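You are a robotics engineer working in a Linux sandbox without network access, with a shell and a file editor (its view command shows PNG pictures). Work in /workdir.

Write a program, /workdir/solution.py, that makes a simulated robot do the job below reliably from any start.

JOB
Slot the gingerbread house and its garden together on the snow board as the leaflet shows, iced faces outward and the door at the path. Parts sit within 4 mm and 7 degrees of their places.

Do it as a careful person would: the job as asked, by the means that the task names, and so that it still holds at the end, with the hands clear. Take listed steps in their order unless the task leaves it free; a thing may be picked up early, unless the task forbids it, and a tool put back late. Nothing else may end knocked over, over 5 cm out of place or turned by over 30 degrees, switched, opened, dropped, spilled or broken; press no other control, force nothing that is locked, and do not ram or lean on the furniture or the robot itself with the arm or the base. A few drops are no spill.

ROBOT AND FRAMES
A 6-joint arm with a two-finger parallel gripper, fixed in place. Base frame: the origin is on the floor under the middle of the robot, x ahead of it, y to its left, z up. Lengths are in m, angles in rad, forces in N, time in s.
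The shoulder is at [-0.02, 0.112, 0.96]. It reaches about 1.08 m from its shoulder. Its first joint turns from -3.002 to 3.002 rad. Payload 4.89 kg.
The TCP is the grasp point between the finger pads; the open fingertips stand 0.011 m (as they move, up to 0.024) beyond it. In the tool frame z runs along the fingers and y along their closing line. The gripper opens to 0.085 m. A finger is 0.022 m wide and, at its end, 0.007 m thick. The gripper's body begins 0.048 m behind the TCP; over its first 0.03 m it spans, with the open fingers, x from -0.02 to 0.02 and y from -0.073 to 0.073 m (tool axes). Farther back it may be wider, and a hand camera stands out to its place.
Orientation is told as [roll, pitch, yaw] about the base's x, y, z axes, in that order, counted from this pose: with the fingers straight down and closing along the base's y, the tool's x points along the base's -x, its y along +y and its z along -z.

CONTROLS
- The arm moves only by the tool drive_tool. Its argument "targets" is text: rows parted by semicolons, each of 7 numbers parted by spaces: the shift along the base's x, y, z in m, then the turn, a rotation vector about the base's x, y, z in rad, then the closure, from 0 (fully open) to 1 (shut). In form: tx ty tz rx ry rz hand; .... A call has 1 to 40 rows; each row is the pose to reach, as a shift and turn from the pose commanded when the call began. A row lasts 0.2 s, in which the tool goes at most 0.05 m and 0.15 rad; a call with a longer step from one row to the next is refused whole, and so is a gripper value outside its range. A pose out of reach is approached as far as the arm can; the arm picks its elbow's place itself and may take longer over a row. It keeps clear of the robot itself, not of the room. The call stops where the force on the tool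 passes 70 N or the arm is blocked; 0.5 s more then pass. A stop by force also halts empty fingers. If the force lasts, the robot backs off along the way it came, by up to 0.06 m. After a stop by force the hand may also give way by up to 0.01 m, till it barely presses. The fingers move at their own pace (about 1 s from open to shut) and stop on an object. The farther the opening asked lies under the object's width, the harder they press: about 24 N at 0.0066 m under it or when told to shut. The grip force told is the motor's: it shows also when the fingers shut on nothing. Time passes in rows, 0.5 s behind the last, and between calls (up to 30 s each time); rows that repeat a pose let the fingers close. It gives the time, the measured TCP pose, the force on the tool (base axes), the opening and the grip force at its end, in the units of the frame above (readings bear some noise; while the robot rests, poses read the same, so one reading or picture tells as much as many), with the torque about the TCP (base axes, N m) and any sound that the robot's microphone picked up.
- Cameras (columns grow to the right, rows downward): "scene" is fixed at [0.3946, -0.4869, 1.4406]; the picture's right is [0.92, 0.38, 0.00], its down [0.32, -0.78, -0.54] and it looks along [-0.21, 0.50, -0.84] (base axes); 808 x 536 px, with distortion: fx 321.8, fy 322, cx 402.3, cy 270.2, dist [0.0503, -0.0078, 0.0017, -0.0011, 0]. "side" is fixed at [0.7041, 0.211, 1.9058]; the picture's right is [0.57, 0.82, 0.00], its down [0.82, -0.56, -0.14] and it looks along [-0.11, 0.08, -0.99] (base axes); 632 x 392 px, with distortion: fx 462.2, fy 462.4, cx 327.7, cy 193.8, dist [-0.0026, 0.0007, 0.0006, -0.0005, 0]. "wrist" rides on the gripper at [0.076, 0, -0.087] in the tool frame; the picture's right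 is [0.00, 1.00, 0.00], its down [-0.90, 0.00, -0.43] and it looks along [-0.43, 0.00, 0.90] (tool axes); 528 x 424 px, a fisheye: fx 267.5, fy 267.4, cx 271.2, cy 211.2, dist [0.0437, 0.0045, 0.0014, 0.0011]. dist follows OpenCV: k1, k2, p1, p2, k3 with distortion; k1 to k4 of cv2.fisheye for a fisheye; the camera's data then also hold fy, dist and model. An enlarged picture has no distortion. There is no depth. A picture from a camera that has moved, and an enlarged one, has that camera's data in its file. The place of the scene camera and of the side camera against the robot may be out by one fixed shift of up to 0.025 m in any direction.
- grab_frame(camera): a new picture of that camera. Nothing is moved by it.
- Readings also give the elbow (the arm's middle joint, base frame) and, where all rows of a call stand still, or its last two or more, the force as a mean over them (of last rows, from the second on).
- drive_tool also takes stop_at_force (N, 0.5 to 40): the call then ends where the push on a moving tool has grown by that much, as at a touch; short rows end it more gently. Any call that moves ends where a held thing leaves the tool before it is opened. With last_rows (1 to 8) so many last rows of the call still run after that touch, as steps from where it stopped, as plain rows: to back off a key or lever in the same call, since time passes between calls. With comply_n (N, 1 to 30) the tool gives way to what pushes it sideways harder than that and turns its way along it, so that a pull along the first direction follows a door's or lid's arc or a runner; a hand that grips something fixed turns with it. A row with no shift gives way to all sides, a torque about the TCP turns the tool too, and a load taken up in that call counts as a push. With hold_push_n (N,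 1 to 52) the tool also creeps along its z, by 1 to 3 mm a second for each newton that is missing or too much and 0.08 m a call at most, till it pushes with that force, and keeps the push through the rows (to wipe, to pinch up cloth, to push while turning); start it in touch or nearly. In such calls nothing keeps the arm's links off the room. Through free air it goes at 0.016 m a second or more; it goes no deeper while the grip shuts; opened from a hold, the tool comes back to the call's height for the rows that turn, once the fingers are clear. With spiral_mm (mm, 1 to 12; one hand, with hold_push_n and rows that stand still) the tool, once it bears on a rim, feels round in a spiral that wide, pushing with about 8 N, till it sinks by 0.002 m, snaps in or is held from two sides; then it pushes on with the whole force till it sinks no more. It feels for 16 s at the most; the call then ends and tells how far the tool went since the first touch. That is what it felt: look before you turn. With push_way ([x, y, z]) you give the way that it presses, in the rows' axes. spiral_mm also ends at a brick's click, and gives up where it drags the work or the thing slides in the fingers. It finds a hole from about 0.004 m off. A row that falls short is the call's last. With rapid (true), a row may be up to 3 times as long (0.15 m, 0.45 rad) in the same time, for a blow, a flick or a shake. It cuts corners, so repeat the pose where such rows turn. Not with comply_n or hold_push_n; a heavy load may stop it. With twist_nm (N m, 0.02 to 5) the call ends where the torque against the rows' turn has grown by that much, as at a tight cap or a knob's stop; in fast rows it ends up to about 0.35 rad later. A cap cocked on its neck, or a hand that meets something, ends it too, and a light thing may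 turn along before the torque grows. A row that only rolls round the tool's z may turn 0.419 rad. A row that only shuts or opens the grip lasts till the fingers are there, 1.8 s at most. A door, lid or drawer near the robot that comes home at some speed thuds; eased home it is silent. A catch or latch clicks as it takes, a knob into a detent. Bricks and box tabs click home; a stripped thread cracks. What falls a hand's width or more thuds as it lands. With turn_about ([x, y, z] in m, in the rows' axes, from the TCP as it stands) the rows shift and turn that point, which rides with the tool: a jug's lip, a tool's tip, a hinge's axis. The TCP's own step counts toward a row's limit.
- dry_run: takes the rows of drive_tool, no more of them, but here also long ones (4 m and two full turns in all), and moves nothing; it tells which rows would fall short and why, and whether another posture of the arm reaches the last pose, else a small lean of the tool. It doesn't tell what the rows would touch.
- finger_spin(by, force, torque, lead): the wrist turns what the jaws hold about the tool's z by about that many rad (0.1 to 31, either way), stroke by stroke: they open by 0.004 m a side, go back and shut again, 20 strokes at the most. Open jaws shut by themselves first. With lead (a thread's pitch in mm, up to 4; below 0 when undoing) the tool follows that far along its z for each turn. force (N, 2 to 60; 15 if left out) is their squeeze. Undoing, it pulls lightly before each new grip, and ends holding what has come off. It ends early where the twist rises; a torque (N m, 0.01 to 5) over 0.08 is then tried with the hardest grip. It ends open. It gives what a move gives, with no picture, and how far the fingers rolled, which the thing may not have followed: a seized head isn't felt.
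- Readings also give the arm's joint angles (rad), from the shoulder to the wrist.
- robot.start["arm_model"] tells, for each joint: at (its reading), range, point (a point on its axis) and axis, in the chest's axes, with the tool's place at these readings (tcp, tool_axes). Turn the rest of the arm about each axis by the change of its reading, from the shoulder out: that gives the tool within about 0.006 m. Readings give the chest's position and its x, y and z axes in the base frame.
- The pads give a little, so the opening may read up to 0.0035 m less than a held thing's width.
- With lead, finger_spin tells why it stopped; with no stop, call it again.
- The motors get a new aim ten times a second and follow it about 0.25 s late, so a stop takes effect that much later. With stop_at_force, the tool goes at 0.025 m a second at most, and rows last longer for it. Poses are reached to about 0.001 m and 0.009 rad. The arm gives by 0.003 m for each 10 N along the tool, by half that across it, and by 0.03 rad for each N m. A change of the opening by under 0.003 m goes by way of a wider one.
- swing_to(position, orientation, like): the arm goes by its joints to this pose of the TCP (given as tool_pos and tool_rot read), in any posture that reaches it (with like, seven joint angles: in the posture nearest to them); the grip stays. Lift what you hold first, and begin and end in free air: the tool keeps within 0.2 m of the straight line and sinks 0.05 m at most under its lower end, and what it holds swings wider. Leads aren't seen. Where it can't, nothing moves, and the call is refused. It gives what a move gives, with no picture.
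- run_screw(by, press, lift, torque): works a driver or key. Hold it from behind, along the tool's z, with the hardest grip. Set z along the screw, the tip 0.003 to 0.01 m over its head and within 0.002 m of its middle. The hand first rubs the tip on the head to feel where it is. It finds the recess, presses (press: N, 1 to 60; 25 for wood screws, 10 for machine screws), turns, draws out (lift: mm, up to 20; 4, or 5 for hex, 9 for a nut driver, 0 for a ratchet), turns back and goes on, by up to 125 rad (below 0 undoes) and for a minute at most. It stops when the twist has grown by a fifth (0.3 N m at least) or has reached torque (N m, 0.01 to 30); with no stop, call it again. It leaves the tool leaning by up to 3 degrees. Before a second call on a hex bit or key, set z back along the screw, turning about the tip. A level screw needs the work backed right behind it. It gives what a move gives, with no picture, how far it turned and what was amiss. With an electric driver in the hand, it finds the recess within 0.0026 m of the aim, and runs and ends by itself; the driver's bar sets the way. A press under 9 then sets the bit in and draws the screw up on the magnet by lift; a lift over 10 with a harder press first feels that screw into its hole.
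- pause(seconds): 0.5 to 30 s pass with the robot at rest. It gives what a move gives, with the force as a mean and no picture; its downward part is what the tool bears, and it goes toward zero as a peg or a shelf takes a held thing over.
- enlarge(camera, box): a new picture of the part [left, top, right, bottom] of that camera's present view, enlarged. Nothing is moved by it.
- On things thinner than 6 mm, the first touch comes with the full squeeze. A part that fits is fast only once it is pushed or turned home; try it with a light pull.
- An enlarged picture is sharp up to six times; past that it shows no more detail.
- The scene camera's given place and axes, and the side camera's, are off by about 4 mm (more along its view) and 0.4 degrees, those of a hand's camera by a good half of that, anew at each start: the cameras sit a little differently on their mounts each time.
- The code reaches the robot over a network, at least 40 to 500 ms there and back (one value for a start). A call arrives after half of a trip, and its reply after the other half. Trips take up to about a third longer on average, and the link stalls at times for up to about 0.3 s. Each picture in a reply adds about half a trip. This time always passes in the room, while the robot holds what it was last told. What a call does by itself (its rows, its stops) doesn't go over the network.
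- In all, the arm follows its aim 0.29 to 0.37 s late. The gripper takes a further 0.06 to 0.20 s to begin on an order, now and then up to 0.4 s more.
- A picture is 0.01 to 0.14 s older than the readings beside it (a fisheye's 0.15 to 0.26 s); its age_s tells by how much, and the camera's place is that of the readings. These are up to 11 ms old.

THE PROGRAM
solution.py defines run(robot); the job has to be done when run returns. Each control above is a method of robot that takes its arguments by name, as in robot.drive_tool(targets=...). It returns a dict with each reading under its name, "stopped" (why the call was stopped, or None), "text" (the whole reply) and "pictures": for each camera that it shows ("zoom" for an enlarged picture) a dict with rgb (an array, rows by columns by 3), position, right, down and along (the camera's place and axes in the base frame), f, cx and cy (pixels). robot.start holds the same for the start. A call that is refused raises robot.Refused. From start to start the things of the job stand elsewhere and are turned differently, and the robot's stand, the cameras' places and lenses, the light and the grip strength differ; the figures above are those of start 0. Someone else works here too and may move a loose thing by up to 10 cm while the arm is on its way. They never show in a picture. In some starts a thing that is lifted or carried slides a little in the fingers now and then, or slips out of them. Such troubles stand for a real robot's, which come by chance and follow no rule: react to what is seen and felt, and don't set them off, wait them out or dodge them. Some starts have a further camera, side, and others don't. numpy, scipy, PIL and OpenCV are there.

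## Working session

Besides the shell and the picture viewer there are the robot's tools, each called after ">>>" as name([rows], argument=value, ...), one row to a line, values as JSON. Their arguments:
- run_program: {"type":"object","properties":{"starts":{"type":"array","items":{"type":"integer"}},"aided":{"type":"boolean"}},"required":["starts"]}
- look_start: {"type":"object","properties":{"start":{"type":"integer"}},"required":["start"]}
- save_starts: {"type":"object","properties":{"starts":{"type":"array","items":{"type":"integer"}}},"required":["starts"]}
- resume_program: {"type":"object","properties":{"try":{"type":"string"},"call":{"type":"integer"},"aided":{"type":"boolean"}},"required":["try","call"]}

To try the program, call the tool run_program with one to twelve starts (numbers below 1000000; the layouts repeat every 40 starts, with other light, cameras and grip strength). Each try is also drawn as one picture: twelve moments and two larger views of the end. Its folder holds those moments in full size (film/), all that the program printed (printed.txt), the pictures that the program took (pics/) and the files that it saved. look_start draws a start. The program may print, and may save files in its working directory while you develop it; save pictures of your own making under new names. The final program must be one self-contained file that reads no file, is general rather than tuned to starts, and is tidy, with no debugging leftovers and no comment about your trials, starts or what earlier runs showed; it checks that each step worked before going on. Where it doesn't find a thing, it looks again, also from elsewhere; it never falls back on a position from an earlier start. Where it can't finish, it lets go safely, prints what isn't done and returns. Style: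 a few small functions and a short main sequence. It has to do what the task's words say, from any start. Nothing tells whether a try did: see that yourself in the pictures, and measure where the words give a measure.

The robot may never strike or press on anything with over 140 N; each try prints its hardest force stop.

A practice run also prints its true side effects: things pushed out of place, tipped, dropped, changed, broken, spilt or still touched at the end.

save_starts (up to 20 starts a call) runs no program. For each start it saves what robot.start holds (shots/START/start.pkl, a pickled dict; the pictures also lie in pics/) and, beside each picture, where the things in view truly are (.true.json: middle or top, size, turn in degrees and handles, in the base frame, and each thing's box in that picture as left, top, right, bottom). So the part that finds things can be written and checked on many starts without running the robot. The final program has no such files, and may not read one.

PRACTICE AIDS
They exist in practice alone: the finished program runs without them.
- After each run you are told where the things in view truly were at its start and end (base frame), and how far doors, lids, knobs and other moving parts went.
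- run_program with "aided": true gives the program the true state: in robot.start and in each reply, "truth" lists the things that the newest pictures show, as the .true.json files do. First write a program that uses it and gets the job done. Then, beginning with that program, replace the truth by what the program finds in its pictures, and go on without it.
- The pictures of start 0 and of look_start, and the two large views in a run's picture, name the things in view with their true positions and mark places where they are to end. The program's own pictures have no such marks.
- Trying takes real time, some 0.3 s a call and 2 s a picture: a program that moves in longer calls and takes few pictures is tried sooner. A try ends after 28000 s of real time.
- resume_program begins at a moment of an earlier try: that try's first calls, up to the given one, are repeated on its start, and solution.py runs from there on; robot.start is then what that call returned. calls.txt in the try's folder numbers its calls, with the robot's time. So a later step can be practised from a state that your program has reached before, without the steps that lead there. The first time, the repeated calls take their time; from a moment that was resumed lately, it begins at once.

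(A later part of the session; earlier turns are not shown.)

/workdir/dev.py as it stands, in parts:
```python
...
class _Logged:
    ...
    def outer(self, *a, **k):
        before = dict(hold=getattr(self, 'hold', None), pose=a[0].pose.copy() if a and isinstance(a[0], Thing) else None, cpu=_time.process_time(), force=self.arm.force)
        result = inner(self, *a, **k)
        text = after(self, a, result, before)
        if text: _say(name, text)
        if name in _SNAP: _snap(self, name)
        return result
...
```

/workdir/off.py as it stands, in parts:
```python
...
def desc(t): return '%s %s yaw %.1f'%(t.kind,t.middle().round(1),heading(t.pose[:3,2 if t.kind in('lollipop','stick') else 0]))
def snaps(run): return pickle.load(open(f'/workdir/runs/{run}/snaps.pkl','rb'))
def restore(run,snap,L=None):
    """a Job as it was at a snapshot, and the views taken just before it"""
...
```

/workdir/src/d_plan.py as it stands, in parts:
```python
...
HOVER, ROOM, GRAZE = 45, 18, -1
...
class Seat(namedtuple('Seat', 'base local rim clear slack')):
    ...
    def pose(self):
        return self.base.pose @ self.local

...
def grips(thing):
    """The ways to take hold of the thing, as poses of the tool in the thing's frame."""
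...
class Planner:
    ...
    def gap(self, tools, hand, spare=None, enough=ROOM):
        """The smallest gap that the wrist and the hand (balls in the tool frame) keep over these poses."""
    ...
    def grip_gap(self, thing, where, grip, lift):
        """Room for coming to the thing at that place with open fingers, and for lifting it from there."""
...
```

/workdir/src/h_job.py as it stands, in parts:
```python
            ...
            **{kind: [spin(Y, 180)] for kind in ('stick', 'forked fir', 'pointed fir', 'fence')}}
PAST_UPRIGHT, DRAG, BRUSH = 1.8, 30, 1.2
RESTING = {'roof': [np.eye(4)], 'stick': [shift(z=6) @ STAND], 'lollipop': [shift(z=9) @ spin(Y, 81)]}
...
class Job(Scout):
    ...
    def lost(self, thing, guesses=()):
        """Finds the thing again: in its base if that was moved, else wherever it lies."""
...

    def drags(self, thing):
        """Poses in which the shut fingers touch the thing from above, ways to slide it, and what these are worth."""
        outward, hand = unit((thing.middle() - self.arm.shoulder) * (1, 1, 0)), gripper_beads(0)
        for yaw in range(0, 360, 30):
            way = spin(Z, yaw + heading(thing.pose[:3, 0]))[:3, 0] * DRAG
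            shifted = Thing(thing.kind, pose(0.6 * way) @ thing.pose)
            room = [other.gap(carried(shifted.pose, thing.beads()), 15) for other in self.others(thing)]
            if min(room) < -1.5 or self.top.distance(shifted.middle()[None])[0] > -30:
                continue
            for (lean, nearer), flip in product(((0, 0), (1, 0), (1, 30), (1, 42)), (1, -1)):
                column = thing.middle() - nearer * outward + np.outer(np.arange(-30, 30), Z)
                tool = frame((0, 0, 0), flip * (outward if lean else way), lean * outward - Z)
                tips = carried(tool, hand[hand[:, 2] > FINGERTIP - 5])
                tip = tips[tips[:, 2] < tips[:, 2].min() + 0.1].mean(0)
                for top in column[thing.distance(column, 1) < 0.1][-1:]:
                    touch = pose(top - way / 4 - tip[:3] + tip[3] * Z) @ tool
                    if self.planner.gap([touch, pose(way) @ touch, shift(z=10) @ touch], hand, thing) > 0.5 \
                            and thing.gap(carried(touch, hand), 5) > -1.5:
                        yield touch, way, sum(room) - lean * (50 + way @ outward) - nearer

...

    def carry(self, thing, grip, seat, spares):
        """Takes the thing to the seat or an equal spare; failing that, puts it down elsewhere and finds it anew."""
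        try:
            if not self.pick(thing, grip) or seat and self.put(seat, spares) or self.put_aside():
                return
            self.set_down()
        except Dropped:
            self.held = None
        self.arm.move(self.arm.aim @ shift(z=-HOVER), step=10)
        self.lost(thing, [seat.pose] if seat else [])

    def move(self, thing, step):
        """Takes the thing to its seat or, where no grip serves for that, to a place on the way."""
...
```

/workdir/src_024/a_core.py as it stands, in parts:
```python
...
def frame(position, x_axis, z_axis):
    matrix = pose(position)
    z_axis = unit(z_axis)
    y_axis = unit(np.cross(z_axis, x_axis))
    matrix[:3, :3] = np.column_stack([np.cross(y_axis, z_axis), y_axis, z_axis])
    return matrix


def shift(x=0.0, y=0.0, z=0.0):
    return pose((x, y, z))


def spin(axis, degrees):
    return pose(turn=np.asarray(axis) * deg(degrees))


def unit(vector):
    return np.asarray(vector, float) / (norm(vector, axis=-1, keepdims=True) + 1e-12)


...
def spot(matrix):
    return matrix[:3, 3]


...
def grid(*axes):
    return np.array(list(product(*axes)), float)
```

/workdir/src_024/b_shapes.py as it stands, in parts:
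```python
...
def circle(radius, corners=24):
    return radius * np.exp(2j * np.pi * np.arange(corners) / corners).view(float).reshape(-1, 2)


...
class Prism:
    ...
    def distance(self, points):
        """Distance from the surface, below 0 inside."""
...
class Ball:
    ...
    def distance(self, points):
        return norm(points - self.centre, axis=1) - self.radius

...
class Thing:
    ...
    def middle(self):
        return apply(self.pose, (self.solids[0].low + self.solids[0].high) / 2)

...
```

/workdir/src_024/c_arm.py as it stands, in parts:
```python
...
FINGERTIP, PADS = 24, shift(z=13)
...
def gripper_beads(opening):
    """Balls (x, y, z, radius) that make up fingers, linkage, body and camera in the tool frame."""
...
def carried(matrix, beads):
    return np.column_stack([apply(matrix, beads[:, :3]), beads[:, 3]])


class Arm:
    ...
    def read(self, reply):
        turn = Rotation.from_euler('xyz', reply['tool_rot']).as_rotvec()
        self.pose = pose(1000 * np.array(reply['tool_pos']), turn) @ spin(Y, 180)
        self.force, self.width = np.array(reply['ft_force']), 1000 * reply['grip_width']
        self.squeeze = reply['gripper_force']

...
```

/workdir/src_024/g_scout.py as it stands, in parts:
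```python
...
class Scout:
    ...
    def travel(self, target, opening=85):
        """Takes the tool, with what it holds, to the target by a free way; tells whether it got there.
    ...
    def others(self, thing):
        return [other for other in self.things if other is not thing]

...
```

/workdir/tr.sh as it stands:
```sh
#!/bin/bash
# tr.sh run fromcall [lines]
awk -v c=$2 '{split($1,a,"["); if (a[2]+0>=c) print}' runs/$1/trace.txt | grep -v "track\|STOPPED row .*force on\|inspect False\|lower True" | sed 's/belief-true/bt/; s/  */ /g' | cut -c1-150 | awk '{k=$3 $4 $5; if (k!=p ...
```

```bash
cd /workdir; cat src/d_plan.py src/g_scout.py
```

```text
# ---------------------------------------------------------------- planning

Grip = namedtuple('Grip', 'tool width opening cost skew', defaults=[np.eye(4)])
HOVER, ROOM, GRAZE = 45, 18, -1
GABLE_HOLDS, GABLE_TAB = [(0, 98, 0), (17, 86, 0), (57, 38, -75)], (42.8, 86.9, -45, 16, [0])
FACE_HOLDS = {'wall': [(0, 69, 0), (25, 69, 0), (59, 34, -90)], 'window gable': GABLE_HOLDS, 'door gable': GABLE_HOLDS,
              'fence': [(0, 41, 0), (25, 30, -45)]}
EDGE_HOLDS = {'wall': [(0, 37, 90, 74, (0, 15, 30)), (20, 37, 90, 74, (0, 15, 30))], 'window gable': [GABLE_TAB],
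              'door gable': [GABLE_TAB, (38, 16, 0, 48, (0, 15))], 'fence': [(0, 26, 0, 60, (0, 30, 45, 60))],
              'forked fir': [(0, 58, 0, 38, ()), (0, 37, 0, 49.6, (0, 30, 45, 60))],
              'pointed fir': [(0, 47, 0, 38, (45, 60)), (0, 26, 0, 49.6, (0, 30, 45, 60))]}
PAD_MIDDLE = {0: 11, 15: 7, 30: 2.5, 45: 0, 60: -2}  # by lean: from a pad's lowest corner to where it bears on an edge


class Seat(namedtuple('Seat', 'base local rim clear slack')):
    """A place for a thing on its base: it comes in from the height clear, and is guided from the height rim on."""

    @property
    def pose(self):
        return self.base.pose @ self.local

    @property
    def up(self):
        return self.pose[:3, 2] if 0.5 < self.local[2, 2] < 0.9 else Z

    @property
    def lift(self):
        return self.up * (self.clear + 14)


def face_grips(kind):
    """Grips on both faces of a plate, with the fingers in its plane."""
    for (x, y, way), side, lean, flip in product(FACE_HOLDS.get(kind, []), (1, -1), range(-60, 61, 15), (0, 180)):
        if x or (side > 0 and abs(lean) < 50):
            tool = shift(side * x, y) @ spin(Z, side * way + lean) @ STAND @ spin(Z, flip) @ shift(z=12 - FINGERTIP)
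            yield Grip(tool, 7, 19, (abs(lean) + abs(way) + x) / 10)


def edge_grips(kind):
    """Grips across a plate by two of its edges, with fingertips that stay clear of what it lies on."""
    for (x, y, way, width, leans), side, face in product(EDGE_HOLDS[kind], (1, -1), (0, 180)):
        for lean, sense, depth, flip in product(leans, (1, -1), (2.3, 1.3), (0, 180)):
            if (x or side > 0) and (lean or sense > 0):
                corner = shift(side * x, y) @ spin(Z, side * way + 90) @ spin(Y, face) \
                    @ shift(sense * PAD_MIDDLE[lean], 0, -depth)
                tool = corner @ spin(Y, 180 + sense * lean) @ shift(11 * sense, 0, -fingertip(width)) @ spin(Z, flip)
                yield Grip(tool, width, width + 10, 25 + x / 10 + y / 5 - 2 * depth)


def round_grips(centre, width, floor, leans):
    """Grips from all sides on something round whose centre is that high over its floor, in upright axes."""
    for lean, way, yaw, aside in product(leans, (1, -1), range(0, 360, 15), (0, 5, -5)):
        sine, cosine = np.sin(deg(lean)), np.cos(deg(lean))
        depth = min((floor - 5.5 + 4 * cosine - (7 - aside) * sine) / cosine, 9) if lean else floor - 1.5
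        if depth > 4 and (lean or way > 0):
            tool = spin(Z, yaw) @ spin(Y, 180 + way * lean) @ shift(way * aside, 0, depth - FINGERTIP)
            yield Grip(pose(centre) @ tool, width, width + 10, (lean / 20) ** 2 + abs(aside) / 10 + (9 - depth) / 3)


def grips(thing):
    """The ways to take hold of the thing, as poses of the tool in the thing's frame."""
    if thing.kind == 'roof':
        return list(round_grips((0, 0, 15.5), 18, 8.5, (0, 12, 22, 30, 38, 45)))
    if thing.kind == 'stick':
        return [Grip(shift(z=aside) @ spin(Y, way) @ STAND @ spin(Y, lean) @ shift(z=3 - FINGERTIP), 12, 22,
                     abs(lean) + abs(aside)) for way, lean, aside in product((90, -90), (0, -8, 8), (0, -20, 20))]
    if thing.kind == 'lollipop':
        upright = inv(thing.pose) @ pose(spot(thing.pose)) @ spin(Z, heading(thing.pose[:3, 2]))
        return [grip._replace(tool=upright @ grip.tool) for grip in round_grips((0, 0, 0), 18, 9, (0, 15, 28, 38, 46))]
    if 'fir' in thing.kind:
        return [Grip(shift(*EDGE_HOLDS[thing.kind][0][:2]) @ STAND @ spin(Z, way) @ spin(Y, lean)
                     @ shift(z=9 - min(abs(lean), 20) / 8 - fingertip(38)), 38, 48, abs(lean) / 3.5)
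                for way in (90, -90) for lean in range(-60, 61, 10)] + list(edge_grips(thing.kind))
    return [*face_grips(thing.kind), *edge_grips(thing.kind)]


def odd_grips(thing):
    """The usual grips and, for a plate that they have no room at, grips all round it that may be slightly askew."""
    yield from grips(thing)
    solid = thing.solids[0]
    if solid.colour == 'biscuit' and 'fir' not in thing.kind:
        points, index = dotted(solid.start, solid.start + solid.run, 14)
        normals = solid.normal[index]
        points = np.pad(points, ((0, 0), (0, 1))) - 6 * normals + Z * (solid.low[2] + 3.5)
        for point, normal, room in zip(points, normals, -solid.distance(points)):
            for lean, tilt, flip in product(range(-60, 61, 20), (0, -8, 8), (0, 180)) if room > 3.4 else ():
                tool = pose(point) @ spin(Z, heading(normal) - 90 + lean) @ STAND @ spin(Z, flip) @ shift(z=10 - FINGERTIP)
                skew = PADS @ spin(X, tilt) @ inv(PADS)
                lever = norm(apply(thing.pose, point) - thing.middle())
                yield Grip(tool @ skew, 7, 17, 20 + (lever + abs(lean)) / 10 + abs(tilt) / 2, skew)
    for (x, y, way, width, _), side in product(EDGE_HOLDS.get(thing.kind, []), (1, -1)):
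        for lean, aside, flip in product(range(0, 360, 15), (0, -6, 6), (0, 180)) if x or side > 0 else ():
            chord = shift(side * x, y) @ spin(Z, side * way + 90) @ spin(Y, lean)
            yield Grip(chord @ shift(aside, 0, 6 - fingertip(width)) @ spin(Z, flip), width, width + 8, 45 + abs(aside))


class Planner:
    """Chooses grips and ways that are within reach and clear of the known things."""

    def __init__(self, arm):
        self.arm, self.things, self.barred = arm, [], []
        self.table, self.stand = Thing('table', shift(z=740) @ spin(Z, -90)), Thing('stand', pose(arm.shoulder))

    @property
    def level(self):
        return self.table.pose[2, 3]

    def gap(self, tools, hand, spare=None, enough=ROOM):
        """The smallest gap that the wrist and the hand (balls in the tool frame) keep over these poses."""
        postures = [self.arm.posture(tool) for tool in tools]
        if min(posture.slack for posture in postures) < -3:
            return -np.inf
        beads = np.vstack([carried(tool, hand) for tool in tools] + [posture.beads for posture in postures])
        for thing in (self.table, self.stand, *self.things):
            if thing is not spare and enough > -5:
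                enough = thing.gap(beads, enough)
        return enough

    def raised(self, tool, height=0):
        """The pose at that height at least, moved toward or from the shoulder as far as reach demands."""
        tool = shift(z=max(height - tool[2, 3], 0)) @ tool
        inward = unit((self.arm.shoulder - spot(tool)) * (1, 1, 0))
        for _ in range(40):
            span = self.arm.posture(tool).span
            excess = span - np.clip(span, NEAREST + 8, UPPER_ARM + FOREARM - 4)
            if not excess:
                break
            tool = pose(inward * (excess + 4 * np.sign(excess))) @ tool
        return tool

    def way(self, a, b, hand, spare):
        """Waypoints from a to b, no higher than needed and with the tool upright between them if need be; or None."""
        first, last = (self.gap([end], hand, spare) - 1.5 for end in (a, b))
        heights = np.arange(min(a[2, 3], b[2, 3]), max(a[2, 3], b[2, 3], self.level + 330) + 31, 30)
        for upright, height in product((False, True), heights):
            stops = [a, self.raised(a, height), self.raised(b, height), b]
            if upright:
                stops[2:2] = [self.raised(self.arm.rolled(spot(p), -Z, self.arm.posture(p).roll)) for p in stops[1:3]]
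            needs = [first, *[ROOM] * (len(stops) - 3), max(last, -5)]
            if all(self.gap(self.arm.glide(p, q, 12), hand, spare) >= need for p, q, need in zip(stops, stops[1:], needs)):
                return [q for p, q in zip(stops, stops[1:-1]) if max(apart(p, q)) > 0.01 < max(apart(q, b))] + [b]
        return self.roam((a, b), (min(first, 3), min(last, 3)), hand, spare) if last > -5 else None

    def roam(self, ends, end_gaps, hand, spare):
        """A way out of tight places, found by growing random branches from both ends till they meet; or None."""
        def free(p, q):
            return all(self.gap([tool], hand, spare) >= min(
                ROOM / 2, *[gap + 0.06 * apart(tool, end)[0] for end, gap in zip(ends, end_gaps)])
                for tool in self.arm.glide(p, q, 8))

        chance, trees = np.random.default_rng(0), [[[end]] for end in ends]
        for side in (0, 1) * 300:
            branch = trees[side][chance.integers(len(trees[side]))]
            tip = self.arm.rolled(chance.normal(spot(branch[-1]) + 40 * Z, 45), chance.normal(branch[-1][:3, 2], 0.2),
                                  chance.normal(0.9 * self.arm.posture(branch[-1]).roll, 20))
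            if free(branch[-1], tip):
                trees[side].append(branch + [tip])
                other = min(trees[1 - side], key=lambda other: np.dot(apart(other[-1], tip), (1, 3)))
                if free(tip, other[-1]):
                    return (branch + [tip] + other[::-1])[::-1 if side else 1][1:]
        return None

    def grip_gap(self, thing, where, grip, lift):
        """Room for coming to the thing at that place with open fingers, and for lifting it from there."""
        tool, hand = where @ grip.tool, gripper_beads(grip.opening)
        if tool[2, 2] > 0.3 or any(max(apart(tool, bar)) < 12 for bar in self.barred):
            return -np.inf
        gap = self.gap([tool], hand, thing, 5)
        if gap > GRAZE:
            gap = min(self.gap([tool @ shift(z=-back) for back in (8, 20, HOVER)], hand, thing, gap),
                      self.gap([pose(lift * share) @ tool for share in (0.5, 1)], gripper_beads(grip.width), thing, gap),
                      Thing(thing.kind, where).gap(carried(tool, hand), 5) + 2.5,
                      *[self.arm.posture(end).slack / 7 for end in (tool, pose(lift) @ tool)])
        return gap

    def picks(self, thing, choices, least=0.5):
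        """Those of the grips that leave that gap at least where the thing is now; tight ones cost more."""
        gaps = [(grip, self.grip_gap(thing, thing.pose, grip, thing.lift)) for grip in choices]
        return [grip._replace(cost=grip.cost + max(4 - gap, 0) + 20 * (gap < 0.5)) for grip, gap in gaps if gap > least]

    def transfer(self, thing, picks, seats, least=0.5):
        """The best pair of one of the grips and one of the seats that leaves that gap at least, or None."""
        options, best = [], (np.inf, None)
        for grip, seat in product(picks, seats):
            tools = self.arm.aim, thing.pose @ grip.tool, seat.pose @ grip.tool
            if tools[2][2, 2] < -0.45 or least < 0:
                effort = sum(3 - np.sum(p[:3, :3] * q[:3, :3]) for p, q in zip(tools, tools[1:])) / 8
                options.append((grip.cost + effort - 4 * tools[2][2, 2] ** 2, grip, seat))
        for cost, grip, seat in sorted(options, key=lambda option: option[0])[:600]:
            gap = self.grip_gap(thing, seat.pose, grip, seat.lift) if cost < best[0] else least
            if gap > least and cost + max(4 - gap, 0) < best[0]:
                best = cost + max(4 - gap, 0), (grip, seat)
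        return best[1]


# ---------------------------------------------------------------- getting about and keeping track

LOOSE_KINDS = {'roof': 2, 'stick': 1, 'lollipop': 2}
ONE_SIDED = ('wall', 'window gable', 'door gable')


class Dropped(Exception):
    """The held thing has left the fingers."""


class Scout:
    """Moves the hand about among the things, and finds out where they are."""

    def __init__(self, robot):
        self.arm = Arm(robot)
        self.wrist, self.scene = Eye(self.arm, 'wrist'), Eye(self.arm, 'scene')
        self.planner = Planner(self.arm)
        self.things, self.table = self.planner.things, self.planner.table
        self.board = self.top = self.held = self.hold = self.first_hold = self.grip = None
        self.scene_works, self.anchors = False, {}

    def hand(self):
        """Balls that make up the hand and what it holds, in the tool frame."""
        load = [carried(self.hold, self.held.beads())] if self.held else []
        return np.vstack([gripper_beads(self.arm.width), *load])

    def holds(self, grip):
        return self.arm.squeeze > 0.7 and -2.5 < self.arm.width - grip.width < 2.5

    def check_grip(self):
        if self.held:
            self.held.pose = self.arm.pose @ self.hold
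            if not self.holds(self.grip):
                raise Dropped

    def travel(self, target, opening=85):
        """Takes the tool, with what it holds, to the target by a free way; tells whether it got there.

        Empty fingers go in the narrower of their present and their new opening.
        """
        opening = self.arm.opening if self.held else opening
        if opening < self.arm.opening:
            self.arm.open_to(opening)
        way = self.planner.way(self.arm.aim, target, self.hand(), self.held)
        arrived = way is not None and self.arm.move(*way)
        self.check_grip()
        if arrived and opening > self.arm.opening:
            self.arm.open_to(opening)
        return arrived

    def viewpoint(self, point, distance, yaw, lean):
        """A pose from which the hand camera looks at the point, turned and leaning about as asked."""
        for turn in (0, 15, -15, 30, -30):
            tool = spin(Z, yaw + turn) @ spin(Y, 180 + lean)
            camera = tool @ self.arm.camera
            tool = self.planner.raised(pose(point - distance * camera[:3, 2] - spot(camera)) @ tool)
            if abs(self.arm.posture(tool).roll) < ROLL_LIMIT - 8:
                break
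        return tool

    def see(self, point, distance, yaw=0, lean=0, radius=None):
        """A view of the point, from farther off where the hand has no room that near."""
        for further in (0, 50, 100, 150):
            tool = self.viewpoint(point, distance + further, yaw, lean)
            if self.planner.gap([tool], np.vstack([FINGER_SWEEP, self.hand()]), self.held) >= ROOM and self.travel(tool):
                break
        return self.wrist.look(point if radius else None, radius)

    def views_of(self, thing, facing):
        """Goes from one viewpoint to another that shows the thing anew, best along the axis; yields the views so far."""
        options = [self.viewpoint(thing.middle(), 230, yaw, lean) for yaw in range(0, 360, 45) for lean in (0, -20)]
        options = [tool for tool in options if self.planner.gap([tool], FINGER_SWEEP) >= ROOM]
        eyes = np.reshape([spot(tool @ self.arm.camera) for tool in options], (-1, 3))
        sights = unit(eyes - thing.middle())
        values = (0.3 + abs(sights @ facing)) * [
            len(in_sight(thing, eye, self.things, carried(tool, gripper_beads(85)))[0])
            * (1 - apart(tool, self.arm.aim)[1] / 500) for tool, eye in zip(options, eyes)]
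        views = []
        for _ in range(min(3, len(options))):
            best = np.argmax(values)
            values *= 1 - sights @ sights[best]
            if self.travel(options[best]):
                views.append(self.wrist.look(thing.middle(), thing.radius() + 40))
                yield views

    def on_board(self, x, y, z=-THICK):
        return apply(self.board.pose, (x, y, z))

    def on_table(self, point):
        return np.array([point[0], point[1], self.planner.level])

    def others(self, thing):
        return [other for other in self.things if other is not thing]

    def find_board(self):
        for y in (250, 0, 500, -250):
            centre = self.on_table((700, y))
            self.wrist.adapt(self.see(centre, 480, lean=5), centre + grid(range(-200, 200, 10), range(-400, 400, 10), [0]))
            view = self.wrist.look()
            board = search('board', [view], [], centre, 450, range(-135, -44, 4))
            if board and fit([board], [view], [], (10, 10, 10, 0, 0, 4), reaches=(10, 5, 3)).share > 0.5:
                self.board = board
                self.things.append(board)
                return view
        raise Trouble('the snow board was not found')

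    def calibrate(self, views, reaches):
        """Finds the board's place and the hand camera's error from views of the board from several sides."""
        match = fit([self.board], views, [], (10, 10, 10, 0, 0, 4), reaches=reaches, mount_loose=(4,) * 3 + (0.4,) * 3)
        if match.share < 0.6:
            raise Trouble('the views of the snow board do not agree')
        self.table.pose[2, 3] = self.on_board(0, 0)[2]

    def calibrate_scene(self, views):
        """Finds the error of the fixed camera from where it shows board and racks; tells whether that worked."""
        seen = search('board', views, [], self.on_board(0, 0), 260, [heading(self.board.pose[:3, 0])])
        if seen is None:
            return False
        self.scene.mount = inv(views[0].told) @ pose(spot(self.board.pose) - spot(seen.pose)) @ views[0].told
        fixed = [thing for thing in self.things if thing.kind in ('board', 'rack') or thing.base]
        return [fit(group, views, self.things, (0,) * 6, reaches=reaches, mount_loose=(15,) * 3 + (0.4,) * 3)
                for group, reaches in (([self.board], (8, 5, 3)), (fixed, (3, 1.5, 1, 0.7)))][-1].share > 0.4

    def survey(self):
        wide, fixed, racks = [self.find_board()], [], []
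        yaw = heading(self.board.pose[:3, 0])
        close = [self.see(self.on_board(0, 0, 0), distance, yaw + turn, lean, 150)
                 for turn, lean, distance in ((0, 0, 270), (120, -25, 270), (180, 0, 270), (90, 25, 300))]
        wide.append(self.see(self.on_board(0, 130), 350, yaw + 90, 10))
        self.calibrate(close, (8, 5, 3, 1.5, 1))
        self.scene.adapt(self.scene.whole, self.on_board(0, 0) + grid(range(-120, 300, 6), range(-400, 400, 6), [0]))
        for side in (1, -1):
            wide.append(self.see(self.on_board(side * 420, 40), 400, yaw + 90, 10))
            fixed += [self.scene.look(self.on_board(x, 0), 170) for x in (0, -side * 230)]
            rack = search('rack', wide, self.things, self.on_board(side * 260, 0), 220, yaw + np.arange(-32, 33, 4))
            if rack is None:
                raise Trouble('a rack was not found')
            wide.append(self.see(spot(rack.pose), 300, yaw + 90))
            racks.append((rack, self.wrist.look(apply(rack.pose, (0, 20, 20)), 130)))
        self.calibrate(close + wide, (2, 1, 0.7))
        self.take_stock(racks)
        self.find_table(wide)
        leaflet = search('leaflet', wide, self.things, self.on_board(0, 260), 330, yaw + np.arange(-24, 25, 3))
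        self.things += [leaflet] if leaflet else []
        self.find_loose(wide, self.on_board(0, 0), 660)
        self.scene_works = bool(self.calibrate_scene(fixed))

    def take_stock(self, racks):
        """Adds the racks with their plates, and tells the gables apart and the fir halves."""
        firs, gables = [], []
        for rack, view in racks:
            rack.pose[2, 3] = self.board.pose[2, 3]
            plates = stock(rack, view, self.things)
            if plates is None:
                raise Trouble('the plates in a rack were not recognised')
            self.things += [rack, *plates]
            firs.append((fork_in(plates[1], view, self.things), plates[1]))
            gables.append((-window_in(plates[3], view, self.things), plates[3]))
        for kind, pair in (('forked fir', firs), ('door gable', gables)):
            thing = max(pair, key=lambda entry: entry[0])[1]
            thing.kind, thing.solids = kind, SHAPES[kind]

    def find_table(self, views):
        """Finds the table's outline roughly and its near edge exactly."""
        self.top = table_top(views, self.on_board(0, 0))
        self.table.pose = self.board.pose @ shift(0, apply(inv(self.board.pose), self.top.corners)[:, 1].min(), -THICK)
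        fit([self.table], views, self.things, (0, 8, 0, 0, 0, 1), reaches=(12, 6, 3, 1.5))

    def find_loose(self, views, centre, half):
        """Adds those of the roofs, the stick and the lollipops that are still missing and show in the views."""
        for kind, count in LOOSE_KINDS.items():
            for _ in range(count - sum(thing.kind == kind for thing in self.things)):
                thing = search(kind, views, self.things, centre, half, within=self.top)
                if thing and examine(thing, views, self.things, self.table) > 0.15:
                    self.things.append(thing)
                    if kind == 'stick' and not any(other.kind == 'rest' for other in self.things):
                        self.things.append(Thing('rest', frame(self.on_table(spot(thing.pose)), thing.pose[:3, 2], Z)))

    def stations(self, near):
        """Points on the table that cover it, the nearest first."""
        points = [self.on_board(x, y) for x in range(-420, 421, 210) for y in (-80, 160)]
        return sorted(points, key=lambda point: norm(point - near))

    def look_for(self, kind):
        """Looks over the whole table till all loose things of that kind are known."""
        for turn, centre in product((0, 70), self.stations(self.on_board(420, 0))):
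            if sum(thing.kind == kind for thing in self.things) < LOOSE_KINDS.get(kind, 0):
                self.find_loose([self.see(centre, 340, heading(centre) + turn, 10)], centre, 300)

    def relocate(self, thing, guesses=()):
        """Finds a thing that fell or was moved: round its last place, at the guessed poses, then all over the table."""
        last, others = thing.pose, self.others(thing)
        for centre in [self.on_table(thing.middle()), *self.stations(thing.middle())]:
            views = [self.see(centre, 340, heading(centre) + turn, -8, 210) for turn in (-135, -45, 45, 135)]
            rough = [Thing(thing.kind, where) for where in fallen_poses(thing, views, others, centre)]
            rivals = [Thing(thing.kind, where) for where in [last, *guesses, *[found.pose for found in rough]]]
            if thing.kind not in ('stick', 'lollipop'):
                rivals += [Thing(thing.kind, turned_over(found, axis)) for found in rough
                           for axis in ((X, Y, Z) if thing.kind == 'roof' else [Z])]
            matches = [examine_fallen(rival, views, others, self.table) for rival in rivals]
            match, rival = max(zip(matches, rivals), key=lambda pair: pair[0].hits * pair[0].share)
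            if match.share > 0.25:
                thing.pose, thing.base, thing.lift = rival.pose, None, 26 * Z
                if self.confirm(thing):
                    return
        raise Trouble('the %s was not found again' % thing.kind)

    def confirm(self, thing):
        """Looks closely at a thing that was found again; tells whether it is there."""
        *_, views = [], *self.views_of(thing, thing.pose[:3, 2] if thing.kind not in ('stick', 'lollipop') else Z)
        if not views or examine_fallen(thing, views, self.others(thing), self.table).share < 0.45:
            return False
        if thing.kind in ONE_SIDED and icing_on(thing, views, self.others(thing)) < 0:
            thing.pose = turned_over(thing, Y)
        return True

    def track(self, base, view):
        """Makes up for the slight error with which the base, and what stands in it, appears in this view."""
        before, base.pose = base.pose, self.anchors.setdefault(base, base.pose)
        match = fit([base], [view], self.things, (0.4, 0.4, 0, 0, 0, 0.15), reaches=(1.5, 1, 0.7))
        for thing in self.things:
            if thing.base is base:
                thing.pose = base.pose @ inv(before) @ thing.pose
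        return match

    def check_base(self, base):
        """Looks whether the board or a rack has been moved, and follows it."""
        views = [self.see(spot(base.pose), 380, heading(base.pose[:3, 0]) + turn, 10) for turn in (45, 135)]
        group = [base] + [thing for thing in self.things if thing.base is base]
        follow(group, views, self.things, base.pose, (1, 1, 0, 0, 0, 0.5), [(110, 110, 0, 0, 0, 25)], 5)
        self.anchors[base] = base.pose
```

```bash
cd /workdir; cat dev.py mkres.py t41.py t42.py off.py; ls runs | tail -30
```

```text
# ================================================================ development only
import pickle as _pickle, time as _time, traceback as _tb
_FORCE, _FORCE_COUNT, _EARLY = ['wall', 'door gable', 'window gable', 'forked fir', 'pointed fir', 'fence', 'roof', 'stick', 'lollipop'], 4, 0.3
_LOG = []
_STATE = {'time': 0, 'truth': None, 'snaps': []}
_OUT = open('trace.txt', 'w')
def _say(*a):
    print('[%d t%.0f]' % (len(_LOG) - 1, _STATE['time']), *a, file=_OUT, flush=True)
class _Logged:
    def __init__(self, robot):
        self._r, self.start, self.Refused = robot, robot.start, robot.Refused
        _LOG.append(('start', {}, robot.start))
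    def __getattr__(self, name):
        def call(**kw):
            reply = getattr(self._r, name)(**kw)
            _LOG.append((name, kw, reply))
            _STATE['time'] = reply.get('time_s', _STATE['time'])
            if reply.get('truth'): _STATE['truth'] = reply['truth']
            noise = [l for l in reply['text'].split('\n') if 'sound' in l or 'crash' in l or 'thud' in l]
            if reply.get('stopped') or noise:
                _say(name, 'STOPPED', str(reply.get('stopped'))[11:60], noise, reply.get('ft_force'))
            return reply
        return call
def _desc(t):
    return '%s %s yaw %.1f' % (t.kind, t.middle().round(1), heading(t.pose[:3, 2 if t.kind in ('lollipop', 'stick') else 0]))
def _rel(a, b):
    d = inv(a) @ b
    return '%s %s' % (spot(d).round(2), np.degrees(turn_of(d)).round(2))
def _truth(t):
    T = _STATE['truth']
    if not T: return ''
    T = T['things'] if isinstance(T, dict) else T
    c = t.middle() if t.kind != 'lollipop' else apply(t.pose, (0, 0, -18.5))
    if t.kind == 'roof': c = apply(t.pose, (0, 0, 12))
    T = [x for x in T if t.kind.split()[-1] in x['name']]
    if not T: return ''
    x = min(T, key=lambda x: norm(1000 * np.array(x['centre']) - c))
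    return 'belief-true %s tilt %s' % ((c - 1000 * np.array(x['centre'])).round(1), x['tilt'])
def _snap(job, label):
    _STATE['snaps'].append(dict(label=label, call=len(_LOG) - 1, things=[(t.kind, t.pose.copy(), job.things.index(t.base) if t.base in job.things else None) for t in job.things],
        wrist=job.wrist.mount.copy(), scene=job.scene.mount.copy(), balance=(job.wrist.balance, job.scene.balance), table=job.table.pose.copy(), scene_works=job.scene_works,
        top=None if job.top is None else job.top.start, hold=job.hold, held=job.things.index(job.held) if job.held else None))
def _trace(cls, name, after):
    if not hasattr(cls, name): return
    inner = getattr(cls, name)
    def outer(self, *a, **k):
        before = dict(hold=getattr(self, 'hold', None), pose=a[0].pose.copy() if a and isinstance(a[0], Thing) else None, cpu=_time.process_time(), force=self.arm.force)
        result = inner(self, *a, **k)
        text = after(self, a, result, before)
        if text: _say(name, text)
        if name in _SNAP: _snap(self, name)
        return result
    setattr(cls, name, outer)
_SNAP = ('survey', 'check_place', 'check_hold', 'do', 'look_for', 'inspect', 'lost', 'confirm', 'direct')
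_lean = lambda tool: np.degrees(np.arccos(np.clip(-tool[2, 2], -1, 1)))
_plan = lambda j, a, r, b: '%s: ' % _desc(a[0]) + ('NONE' if r is None else 'lean %.0f>%.0f' % (_lean(a[0].pose @ r[0].tool), _lean(r[1].pose @ r[0].tool))) + ' cpu %.1f' % (_time.process_time() - b['cpu'])
_trace(Job, 'survey', lambda j, a, r, b: 'scene %s mount %s cpu %.0f\n    ' % (j.scene_works, spot(j.scene.mount).round(1), _time.process_time() - b['cpu']) + '\n    '.join(_desc(t) for t in j.things if t.base is None))
_trace(Job, 'direct', lambda j, a, r, b: r is not None and _plan(j, a, r, b))
_trace(Job, 'detour', _plan)
_trace(Job, 'check_place', lambda j, a, r, b: '%s moved %s %s' % (r, _rel(b['pose'], a[0].pose), _truth(a[0])))
_trace(Job, 'close_on', lambda j, a, r, b: '%s width %.1f squeeze %.1f force %s' % (r, j.arm.width, j.arm.squeeze, j.arm.force))
_trace(Job, 'check_hold', lambda j, a, r, b: 'met %.2f moved %s w %.1f sq %.1f %s' % (r, _rel(b['hold'], j.hold), j.arm.width, j.arm.squeeze, _truth(j.held)))
_trace(Job, 'lower', lambda j, a, r, b: '%s at %s dF %s' % (r, _rel(a[0], j.arm.pose @ j.hold), j.arm.force - b['force']))
_sits = sits
def sits(thing, goal, within):
    r = _sits(thing, goal, within)
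    if within < 9: _say('sits', r, _rel(goal, thing.pose), _truth(thing))
    return r
_trace(Job, 'inspect', lambda j, a, r, b: '%s' % r)
_showing = Job.showing_poses
def _showing_poses(self, seat):
    t = _time.process_time()
    for tool in _showing(self, seat):
        _say('showing_pose from hover', np.round(apart(tool, pose(seat.lift) @ seat.pose @ inv(self.hold))), 'cpu %.1f' % (_time.process_time() - t))
        yield tool
Job.showing_poses = _showing_poses
_trace(Job, 'lost', lambda j, a, r, b: 'found %s z-axis %s y-axis %s %s cpu %.0f' % (_desc(a[0]), a[0].pose[:3, 2], a[0].pose[:3, 1], _truth(a[0]), _time.process_time() - b['cpu']))
_trace(Job, 'confirm', lambda j, a, r, b: '%s %s %s' % (r, _desc(a[0]), _truth(a[0])))
_trace(Job, 'put', lambda j, a, r, b: '%s on %s' % (r, a[0].base.kind))
_trace(Job, 'check_base', lambda j, a, r, b: 'moved %s' % _rel(b['pose'], a[0].pose))
_travel = Job.travel
_DROPS = {}
def _travel_dev(self, target, opening=85):
    plan = _DROPS.get(self.held.kind) if self.held else None
    if plan and plan[0] > 0:
        plan[0] -= 1
    elif plan and not plan[2]:
        way = self.planner.way(self.arm.aim, target, self.hand(), self.held)
        if way:
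            poses = [self.arm.aim]
            for w in way: poses += self.arm.glide(poses[-1], w)
            if plan[3] is not None:
                self.arm.move(pose(plan[3]) @ self.arm.aim, step=10, stop_at_force=3)
            else:
                self.arm.drive(poses[1:max(2, int(plan[1] * len(poses)))])
            tip = self.arm.aim @ pose(turn=np.random.default_rng(len(_LOG)).normal(0, 0.09, 3))
            if self.planner.gap([tip], self.hand(), self.held) > 3: self.arm.move(tip)
            keep = self.arm.opening
            _say('held thing FORCED DROP', self.held.kind, spot(self.arm.pose))
            self.arm.open_to(self.grip.width + 20); self.arm.open_to(keep); plan[2] = True
            self.check_grip()
    r = _travel(self, target, opening)
    if not r: _say('travel NO WAY to', spot(target).round(), 'from', spot(self.arm.aim).round())
    return r
Job.travel = _travel_dev
_trace(Job, 'do', lambda j, a, r, b: 'DONE %s cpu %.0f' % (STEPS[a[0]][0], _time.process_time() - b['cpu']))
_follow = follow
def follow(group, views, *a, **k):
    met = _follow(group, views, *a, **k)
    if met.share < 0.6: _say('follow', group[0].kind, 'met %.2f' % met.share, len(views))
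    return met
def _dump():
    out = []
    for name, kw, reply in _LOG:
        reply = dict(reply)
        reply['pictures'] = {k: {a: b for a, b in dict(p).items() if a != 'rgb'} for k, p in (reply.get('pictures') or {}).items()}
        out.append((name, kw, reply))
    _pickle.dump(out, open('log.pkl', 'wb'))
    _pickle.dump(_STATE['snaps'], open('snaps.pkl', 'wb'))
_run = run
def run(robot):
    np.set_printoptions(suppress=True, precision=2, linewidth=170)
    if _FORCE:
        chance = np.random.default_rng(int(robot.start['pictures']['wrist']['rgb'].sum()))
        for kind in chance.choice(_FORCE, min(_FORCE_COUNT, len(_FORCE)), replace=False):
            _DROPS[str(kind)] = [int(chance.integers(2)) if kind in ('wall', 'roof', 'lollipop', 'fence') else 0, round(chance.uniform(0.1, 1.05), 2), False, None]
            if chance.random() < _EARLY: _DROPS[str(kind)] = [0, 0, False, (chance.uniform(-1, 1, 3) * (9, 9, 15) + (0, 0, 12)).round()]
    try:
        _run(_Logged(robot))
    except Exception:
        print(_tb.format_exc())
    finally:
        _dump()
_trace(Job, 'straighten', lambda j, a, r, b: 'held thing %s' % r)
_trace(Job, 'track', lambda j, a, r, b: '%s %s at %s' % (a[0].kind, np.round(r, 2), _rel(j.anchors[a[0]], a[0].pose)))
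_trace(Job, 'drag', lambda j, a, r, b: 'held thing %s moved %s' % (r, (a[0].middle() - apply(b['pose'], apply(inv(a[0].pose), a[0].middle()))).round()))
_trace(Job, 'set_down', lambda j, a, r, b: 'held thing')
# mkres.py run call [lost]: builds a solution.py that goes on from the last snapshot up to that call
exec(open('off.py').read())
import base64,subprocess,zlib
run_,call=sys.argv[1],int(sys.argv[2])
L=pickle.load(open(f'runs/{run_}/log.pkl','rb')); S=[s for s in snaps(run_) if s['call']<=call]
start={k:v for k,v in L[0][2].items() if k not in('truth','text')}
for cam,p in start['pictures'].items(): p['shape']=cv2.imread(f'runs/{run_}/pics/000_{cam}.png').shape
job,_=restore(run_,S[-1]); readings=load(run_); arm=Arm(Fake(readings)); eye=Eye(arm,'wrist')
for name,kw,r in readings[1:call+1]:
    if 'tool_pos' in r: arm.read(r)
    if name in('enlarge','grab_frame') and kw['camera']=='wrist':
        p=list(r['pictures'].values())[0]; arm.read_camera(frame(1000*np.array(p['position']),p['right'],p['along']))
data=dict(start=start,snap=S[-1],done=min(13,sum(s['label']=='do' for s in S)),lost=len(sys.argv)>3,camera=arm.camera)
print(S[-1]['label'],S[-1]['call'],'done',data['done'])
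open('o_res.py','w').write('''
import base64 as _b64, zlib as _zlib
_RES = _pickle.loads(_zlib.decompress(_b64.b64decode(%r)))
def _survey(job):
    snap = _RES['snap']; th = job.things
    th += [Thing(k, p) for k, p, b in snap['things']]
    for t, (k, p, b) in zip(th, snap['things']): t.base = None if b is None else th[b]
    job.board = th[0]; job.wrist.mount, job.scene.mount = snap['wrist'], snap['scene']; job.wrist.balance, job.scene.balance = snap['balance']
    job.scene_works = snap['scene_works']; job.table.pose = snap['table']; job.top = Prism('t', snap['top'], (0, 2000))
    job.arm.camera_readings = [_RES['camera']] * 20; job.arm.camera = _RES['camera']
    job.arm.read(_RES['now']); job.arm.aim, job.arm.opening = job.arm.pose, job.arm.width
    for n in range(_RES['done']):
        seat = job.seats(STEPS[n])[0]
        t = job.done[n] = min((t for t in th if t.kind == STEPS[n][0]), key=lambda t: norm(spot(t.pose) - spot(seat.pose))); t.lift = seat.lift
    _snap(job, 'survey')
    for n in range(_RES['done']): _snap(job, 'do')
    if _RES['lost']:
        t = th[snap['held']] if snap['held'] is not None else job.next_thing(STEPS[_RES['done']][0])
        if snap['held'] is not None or t.base: t.pose, t.base = pose(spot(job.arm.pose)) @ pose(turn=turn_of(t.pose)), None
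        job.arm.move(job.arm.aim @ shift(z=-HOVER), step=10)
        job.lost(t)
Job.survey = _survey
_do, _SKIP = Job.do, set(range(_RES['done']))
def _do_res(job, number):
    if number in _SKIP: return _SKIP.remove(number)
    if number > _RES['done'] + %d: raise Trouble('enough')
    _do(job, number)
Job.do = _do_res
_run2 = run
def run(robot):
    class R:
        Refused, start = robot.Refused, _RES['start']
        def __getattr__(self, name): return getattr(robot, name)
    _RES['now'] = robot.start
    for p in R.start['pictures'].values(): p['rgb'] = np.full(p['shape'], 99, np.uint8)
    _run2(R())
'''%(base64.b64encode(zlib.compress(pickle.dumps(data))),int(os.environ.get('MORE',0))))
subprocess.run('./build.sh dev.py o_res.py',shell=True)
exec(open('off.py').read())
def tell(job,t,p):
    if not p: return 'NONE'
    g,s=p; T=t.pose@g.tool
    return 'w%.0f at %s lean %.0f skew %.0f cost %.0f gap %.1f -> %s'%(g.width,spot(g.tool@PADS).round(),np.degrees(np.arccos(-T[2,2])),apart(g.skew,np.eye(4))[1],g.cost,job.planner.grip_gap(t,t.pose,g,t.lift),s and (s.base.kind,spot(s.pose).round()))
if __name__=='__main__':
  for run,kind,n in (('024_start55','wall',0),('024_start69','door gable',3)):
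    L=load(run); s=snaps(run)[-1]
    job,V=restore(run,s,L); t=[t for t in job.things if t.kind==kind][-1]
    t0=time.process_time(); G=list(odd_grips(t)); P=job.planner.picks(t,G,GRAZE); print(len(G),len(P),time.process_time()-t0)
    print(desc(t),tell(job,t,job.plan(t,STEPS[n])),time.process_time()-t0)
exec(open('off.py').read())
run_='025_start69'; s=snaps(run_)[-1]; job,V=restore(run_,s); t=job.things[-1]
for touch,way,w in sorted(job.drags(t),key=lambda o:-o[2])[:5]: print(spot(touch).round(),touch[:3,2],way.round(),round(w),job.arm.posture(touch).slack)
"""offline helpers: exec this"""
import pickle,glob,time,sys,json,os
exec(''.join(open(f).read() for f in sorted(glob.glob('/workdir/src/*.py'))))
np.set_printoptions(suppress=True,precision=2,linewidth=170)
def load(run):
    L=pickle.load(open(f'/workdir/runs/{run}/log.pkl','rb'))
    files=sorted((f for f in glob.glob(f'/workdir/runs/{run}/pics/*.png') if not os.path.basename(f).startswith('000')),key=lambda f:int(os.path.basename(f).split('_')[0]))
    k=0
    for i,(name,kw,r) in enumerate(L):
        for cam,p in r['pictures'].items():
            f=f'/workdir/runs/{run}/pics/000_{cam}.png' if i==0 else files[k]
            k+=i>0
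            p['rgb']=cv2.imread(f)[:,:,::-1].copy(); p['file']=f
    return L
class Fake:
    class Refused(Exception): pass
    def __init__(s,L): s.start=L[0][2]
def views_of(L):
    arm=Arm(Fake(L)); eye=Eye(arm,'wrist'); V=[]
    for name,kw,r in L[1:]:
        if 'tool_pos' in r: arm.read(r)
        for p in r['pictures'].values(): V.append(View(eye,p))
    return arm,eye,V
def draw(view,group,things=(),scale=1.5,reach=1.5,mask=True):
    im=np.clip(view.picture['rgb'][:,:,::-1]*(1-.35*(view.free<.5)*mask)[...,None]+np.array([60,0,0])*((view.free<.5)*mask)[...,None],0,255).astype(np.uint8)
    im=cv2.resize(im,None,fx=scale,fy=scale,interpolation=cv2.INTER_CUBIC)
    if 1:
        for c in view.outline(group,things):
            e=view.edges(*c,reach); uv=view.project(e.points)
            miss=abs(np.sum((uv-e.pixels)*e.normals,1))/np.maximum(e.scale,2)
            for p,f,m in zip(uv,e.found,miss):
                cv2.circle(im,tuple(np.int32(((p+.5)*scale-.5)*16)),20,(0,255,0) if f and m<.4 else (0,255,255) if f else (255,0,255),-1,cv2.LINE_AA,4)
    return im
def sheet(ims,n,out='/workdir/tmp_m.png'):
    H=max(i.shape[0] for i in ims);W=max(i.shape[1] for i in ims)
    cs=[np.pad(i,((0,H-i.shape[0]),(0,W-i.shape[1]),(0,0))) for i in ims]
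    while len(cs)%n: cs.append(cs[0]*0)
    cv2.imwrite(out,np.vstack([np.hstack(cs[i:i+n]) for i in range(0,len(cs),n)]))
def desc(t): return '%s %s yaw %.1f'%(t.kind,t.middle().round(1),heading(t.pose[:3,2 if t.kind in('lollipop','stick') else 0]))
def snaps(run): return pickle.load(open(f'/workdir/runs/{run}/snaps.pkl','rb'))
def restore(run,snap,L=None):
    """a Job as it was at a snapshot, and the views taken just before it"""
    L=L or load(run); job=Job(Fake(L))
    th=job.things; th+=[Thing(k,p) for k,p,b in snap['things']]
    for t,(k,p,b) in zip(th,snap['things']): t.base=None if b is None else th[b]
    job.board=th[0]; job.wrist.mount,job.scene.mount=snap['wrist'],snap['scene']; job.wrist.balance,job.scene.balance=snap['balance']
    job.scene_works=snap.get('scene_works',True)
    if np.ndim(snap['table']): job.table.pose=snap['table']
    else: job.table.pose=job.board.pose@shift(0,-210,-16)
    job.top=Prism('t',snap['top'],(0,2000)); job.hold=snap['hold']; job.held=None if snap['held'] is None else th[snap['held']]
    V=[]
    for name,kw,r in L[1:snap['call']+1]:
        if 'tool_pos' in r: job.arm.read(r)
    job.arm.aim=job.arm.pose; job.arm.opening=job.arm.width
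    i=snap['call']
    while L[i][0] in('enlarge','grab_frame'):
        V.insert(0,View(job.wrist if L[i][1]['camera']=='wrist' else job.scene,list(L[i][2]['pictures'].values())[0])); i-=1
    return job,V
023_start8
024_start49
024_start54
024_start55
024_start57
024_start69
024_start74
025_start55
025_start62
025_start65
025_start67
025_start69
025_start77
026_start69
027_start58
027_start59
027_start60
027_start61
027_start63
027_start64
028_start0
028_start1
028_start4
028_start6
029_start66
029_start68
029_start70
029_start71
029_start72
029_start73
```

```bash
cd /workdir; cp -r src src_029; cat ed.py; python - <<'EOF'
exec(open('ed.py').read())
s=open('src/h_job.py').read()
a=s.index('    def drags(self, thing):'); b=s.index('    def carry(self')
s=s[:a]+'''    def slides(self, thing):
        """Free ways to slide the thing to where the fingers have room for it, the shortest first."""
        def room(way):
            beads = carried(pose(way) @ thing.pose, thing.beads())
            to_edge = -self.top.distance(thing.middle() + [way])[0]
            return np.array([min(to_edge, 30)] + [other.gap(beads, 0) for other in self.others(thing)])

        ways, choices, least = np.pad(circle(1, 36), ((0, 0), (0, 1))), grips(thing), room(np.zeros(3)) - 1.5
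        for length in range(0, 121, 10):
            ways = [way for way in ways if (room((length + 10) * way) > least).all()]
            for way in ways if length else ():
                where = pose(length * way) @ thing.pose
                if any(self.planner.grip_gap(thing, where, grip, thing.lift) > 0.5 for grip in choices):
                    yield (length + 10) * way

    def touches(self, thing, way):
        """Poses in which the shut fingers rest on the thing, near its middle, and have room to slide it that way."""
        outward, hand = unit((thing.middle() - self.arm.shoulder) * (1, 1, 0)), gripper_beads(0)
        for aside in sorted(grid(range(-42, 43, 14), range(-42, 43, 14), [0]), key=norm):
            column = thing.middle() + aside + np.outer(np.arange(-30, 30), Z)
            for top, lean, roll in product(column[thing.distance(column, 1) < 0.1][-1:], (0, 1), range(0, 360, 90)):
                tool = frame((0, 0, 0), outward if lean else way, lean * outward - Z) @ spin(Z, roll)
                tips = carried(tool, hand[hand[:, 2] > FINGERTIP - 5])
                tip = tips[tips[:, 2] < tips[:, 2].min() + 0.1].mean(0)
                touch = pose(top - tip[:3] + tip[3] * Z) @ tool
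                passed = [shift(z=10) @ touch] + [pose(share * way) @ touch for share in np.linspace(0, 1, 6)]
                if self.planner.gap(passed, hand, thing) > 2 and thing.gap(carried(touch, hand), 5) > -1.5:
                    yield touch, way

    def drag(self, thing):
        """Slides the thing under the fingertips to where it can be gripped; tells whether that could be tried."""
        for touch, way in islice(chain.from_iterable(self.touches(thing, way) for way in self.slides(thing)), 4):
            if self.travel(shift(z=10) @ touch, 0):
                self.arm.move(shift(z=-4) @ touch, step=1, stop_at_force=2)
                pressed = shift(z=-1.2) @ self.arm.aim
                self.arm.move(pressed, pose(way) @ pressed, step=3, stop_at_force=12)
                self.arm.move(self.arm.aim @ shift(z=-HOVER), step=10)
                self.lost(thing)
                return True
        return False

'''+s[b:]
s=s.replace('PAST_UPRIGHT, DRAG, BRUSH = 1.8, 30, 1.2','PAST_UPRIGHT, BRUSH = 1.8, 1.2')
open('src/h_job.py','w').write(s)
EOF
cat > t42.py <<'EOF'
exec(open('off.py').read())
for run_,kind,call in (('025_start69','roof',9999),('029_start71','wall',90),('029_start73','wall',9999)):
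    s=[s for s in snaps(run_) if s['call']<=call][-1]; job,V=restore(run_,s); t=[t for t in job.things if t.kind==kind and t.base is None][-1]
    print(run_,s['label'],s['call'],desc(t)); t0=time.process_time()
    for way in islice(job.slides(t),4):
        o=next(job.touches(t,way),None)
        print('  way',way.round(), o and ((spot(o[0])-t.middle()).round(),o[0][:3,2],o[0][:3,0]),'%.1f'%(time.process_time()-t0))
EOF
python t42.py; ./tr.sh 029_start71 50 12;  ./tr.sh 029_start73 50 12
```

```text
def sub(f,a,b):
    f='/workdir/src/'+f+'.py'
    s=open(f).read(); assert s.count(a)==1,(f,a,s.count(a)); open(f,'w').write(s.replace(a,b))
def redo(f,name,text):
    """replaces the function or method of that name"""
    import re
    f='/workdir/src/'+f+'.py'; s=open(f).read()
    m=re.findall(r'^( *)def %s\('%name,s,re.M); assert len(m)==1,(name,m)
    start=re.search(r'^ *def %s\('%name,s,re.M).start()
    end=re.search(r'\n\n+ {0,%d}\S|\n*\Z'%len(m[0]),s[start:]).start()+start
    open(f,'w').write(s[:start]+text.strip('\n')+s[end:])
025_start69 direct 194 roof [945.9 615.  742.8] yaw 154.5
  way [-19.  -7.   0.] (array([-9., -6., 41.]), array([ 0.58,  0.4 , -0.71]), array([ 0.57, -0.82,  0.  ])) 2.0
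  way [-17. -10.   0.] (array([-9., -6., 41.]), array([ 0.58,  0.4 , -0.71]), array([ 0.57, -0.82,  0.  ])) 2.1
  way [-15. -13.   0.] (array([-9., -6., 41.]), array([ 0.58,  0.4 , -0.71]), array([ 0.57, -0.82,  0.  ])) 2.2
  way [-13. -15.   0.] (array([-9., -6., 41.]), array([ 0.58,  0.4 , -0.71]), array([ 0.57, -0.82,  0.  ])) 2.3
029_start71 check_place 89 wall [734.2 415.5 759.3] yaw -90.9
  way [ -0. -20.   0.] (array([ 0.,  0., 27.]), array([ 0.,  0., -1.]), array([-1.,  0.,  0.])) 0.8
  way [ -0. -30.   0.] (array([ 0.,  0., 27.]), array([ 0.,  0., -1.]), array([-1.,  0.,  0.])) 1.7
  way [ -0. -40.   0.] (array([ 0.,  0., 27.]), array([ 0.,  0., -1.]), array([-1.,  0.,  0.])) 2.3
  way [  7. -39.   0.] (array([ 0.,  0., 27.]), array([ 0.,  0., -1.]), array([-0.98, -0.17,  0.  ])) 2.3
029_start73 direct 58 wall [686.9 428.8 759.5] yaw -74.5
  way [ 0. 70.  0.] (array([ 0.,  0., 27.]), array([ 0.,  0., -1.]), array([ 1., -0.,  0.])) 3.0
  way [-12.  69.   0.] (array([ 0.,  0., 27.]), array([ 0.,  0., -1.]), array([0.98, 0.17, 0.  ])) 3.1
  way [ 24. -66.   0.] (array([ 0.,  0., 27.]), array([ 0.,  0., -1.]), array([-0.94, -0.34,  0.  ])) 3.1
  way [ 35. -61.   0.] (array([ 0.,  0., 27.]), array([ 0.,  0., -1.]), array([-0.87, -0.5 ,  0.  ])) 3.2
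[62 t140] confirm True wall [751.6 415. 759.7] yaw -90.9 bt [-0.4 0. 0.7] tilt 90
[62 t140] lost found wall [751.6 415. 759.7] yaw -90.9 z-axis [0. 0. 1.] y-axis [ 1. -0.02 -0. ] bt [-0.4 0. 0.7] tilt 90 cpu 11
[62 t140] detour wall [751.6 415. 759.7] yaw -90.9: NONE cpu 0.0
[62 t140] detour wall [751.6 415. 759.7] yaw -90.9: NONE cpu 0.0
[86 t216] confirm True wall [734.3 415.5 759.8] yaw -91.0 bt [-0.7 -0.5 0.8] tilt 90
[86 t216] lost found wall [734.3 415.5 759.8] yaw -91.0 z-axis [0. 0. 1.] y-axis [ 1. -0.02 -0. ] bt [-0.7 -0.5 0.8] tilt 90 cpu 10
[86 t216] drag held thing True moved [-17. 0. 0.]
[86 t216] detour wall [734.3 415.5 759.8] yaw -91.0: NONE cpu 0.0
[86 t216] detour wall [734.3 415.5 759.8] yaw -91.0: NONE cpu 5.0
[89 t230] check_place True moved [ 0.03 -0.12 -0.41] [-0.08 0.17 0.12] bt [-0.8 -0.5 0.3] tilt 90
[112 t295] confirm True wall [734.4 415.3 759.8] yaw -91.0 bt [-0.6 -0.7 0.8] tilt 90
[112 t295] lost found wall [734.4 415.3 759.8] yaw -91.0 z-axis [0. 0. 1.] y-axis [ 1. -0.02 -0. ] bt [-0.6 -0.7 0.8] tilt 90 cpu 11
[58 t129] confirm True wall [686.9 428.8 759.5] yaw -74.5 bt [0.9 0.8 0.5] tilt 90
[58 t129] lost found wall [686.9 428.8 759.5] yaw -74.5 z-axis [ 0. 0. -1.] y-axis [-0.96 -0.27 -0. ] bt [0.9 0.8 0.5] tilt 90 cpu 11
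[58 t129] detour wall [686.9 428.8 759.5] yaw -74.5: NONE cpu 0.0
[58 t129] detour wall [686.9 428.8 759.5] yaw -74.5: NONE cpu 0.0
[58 t129] drag held thing False moved [0. 0. 0.]
```

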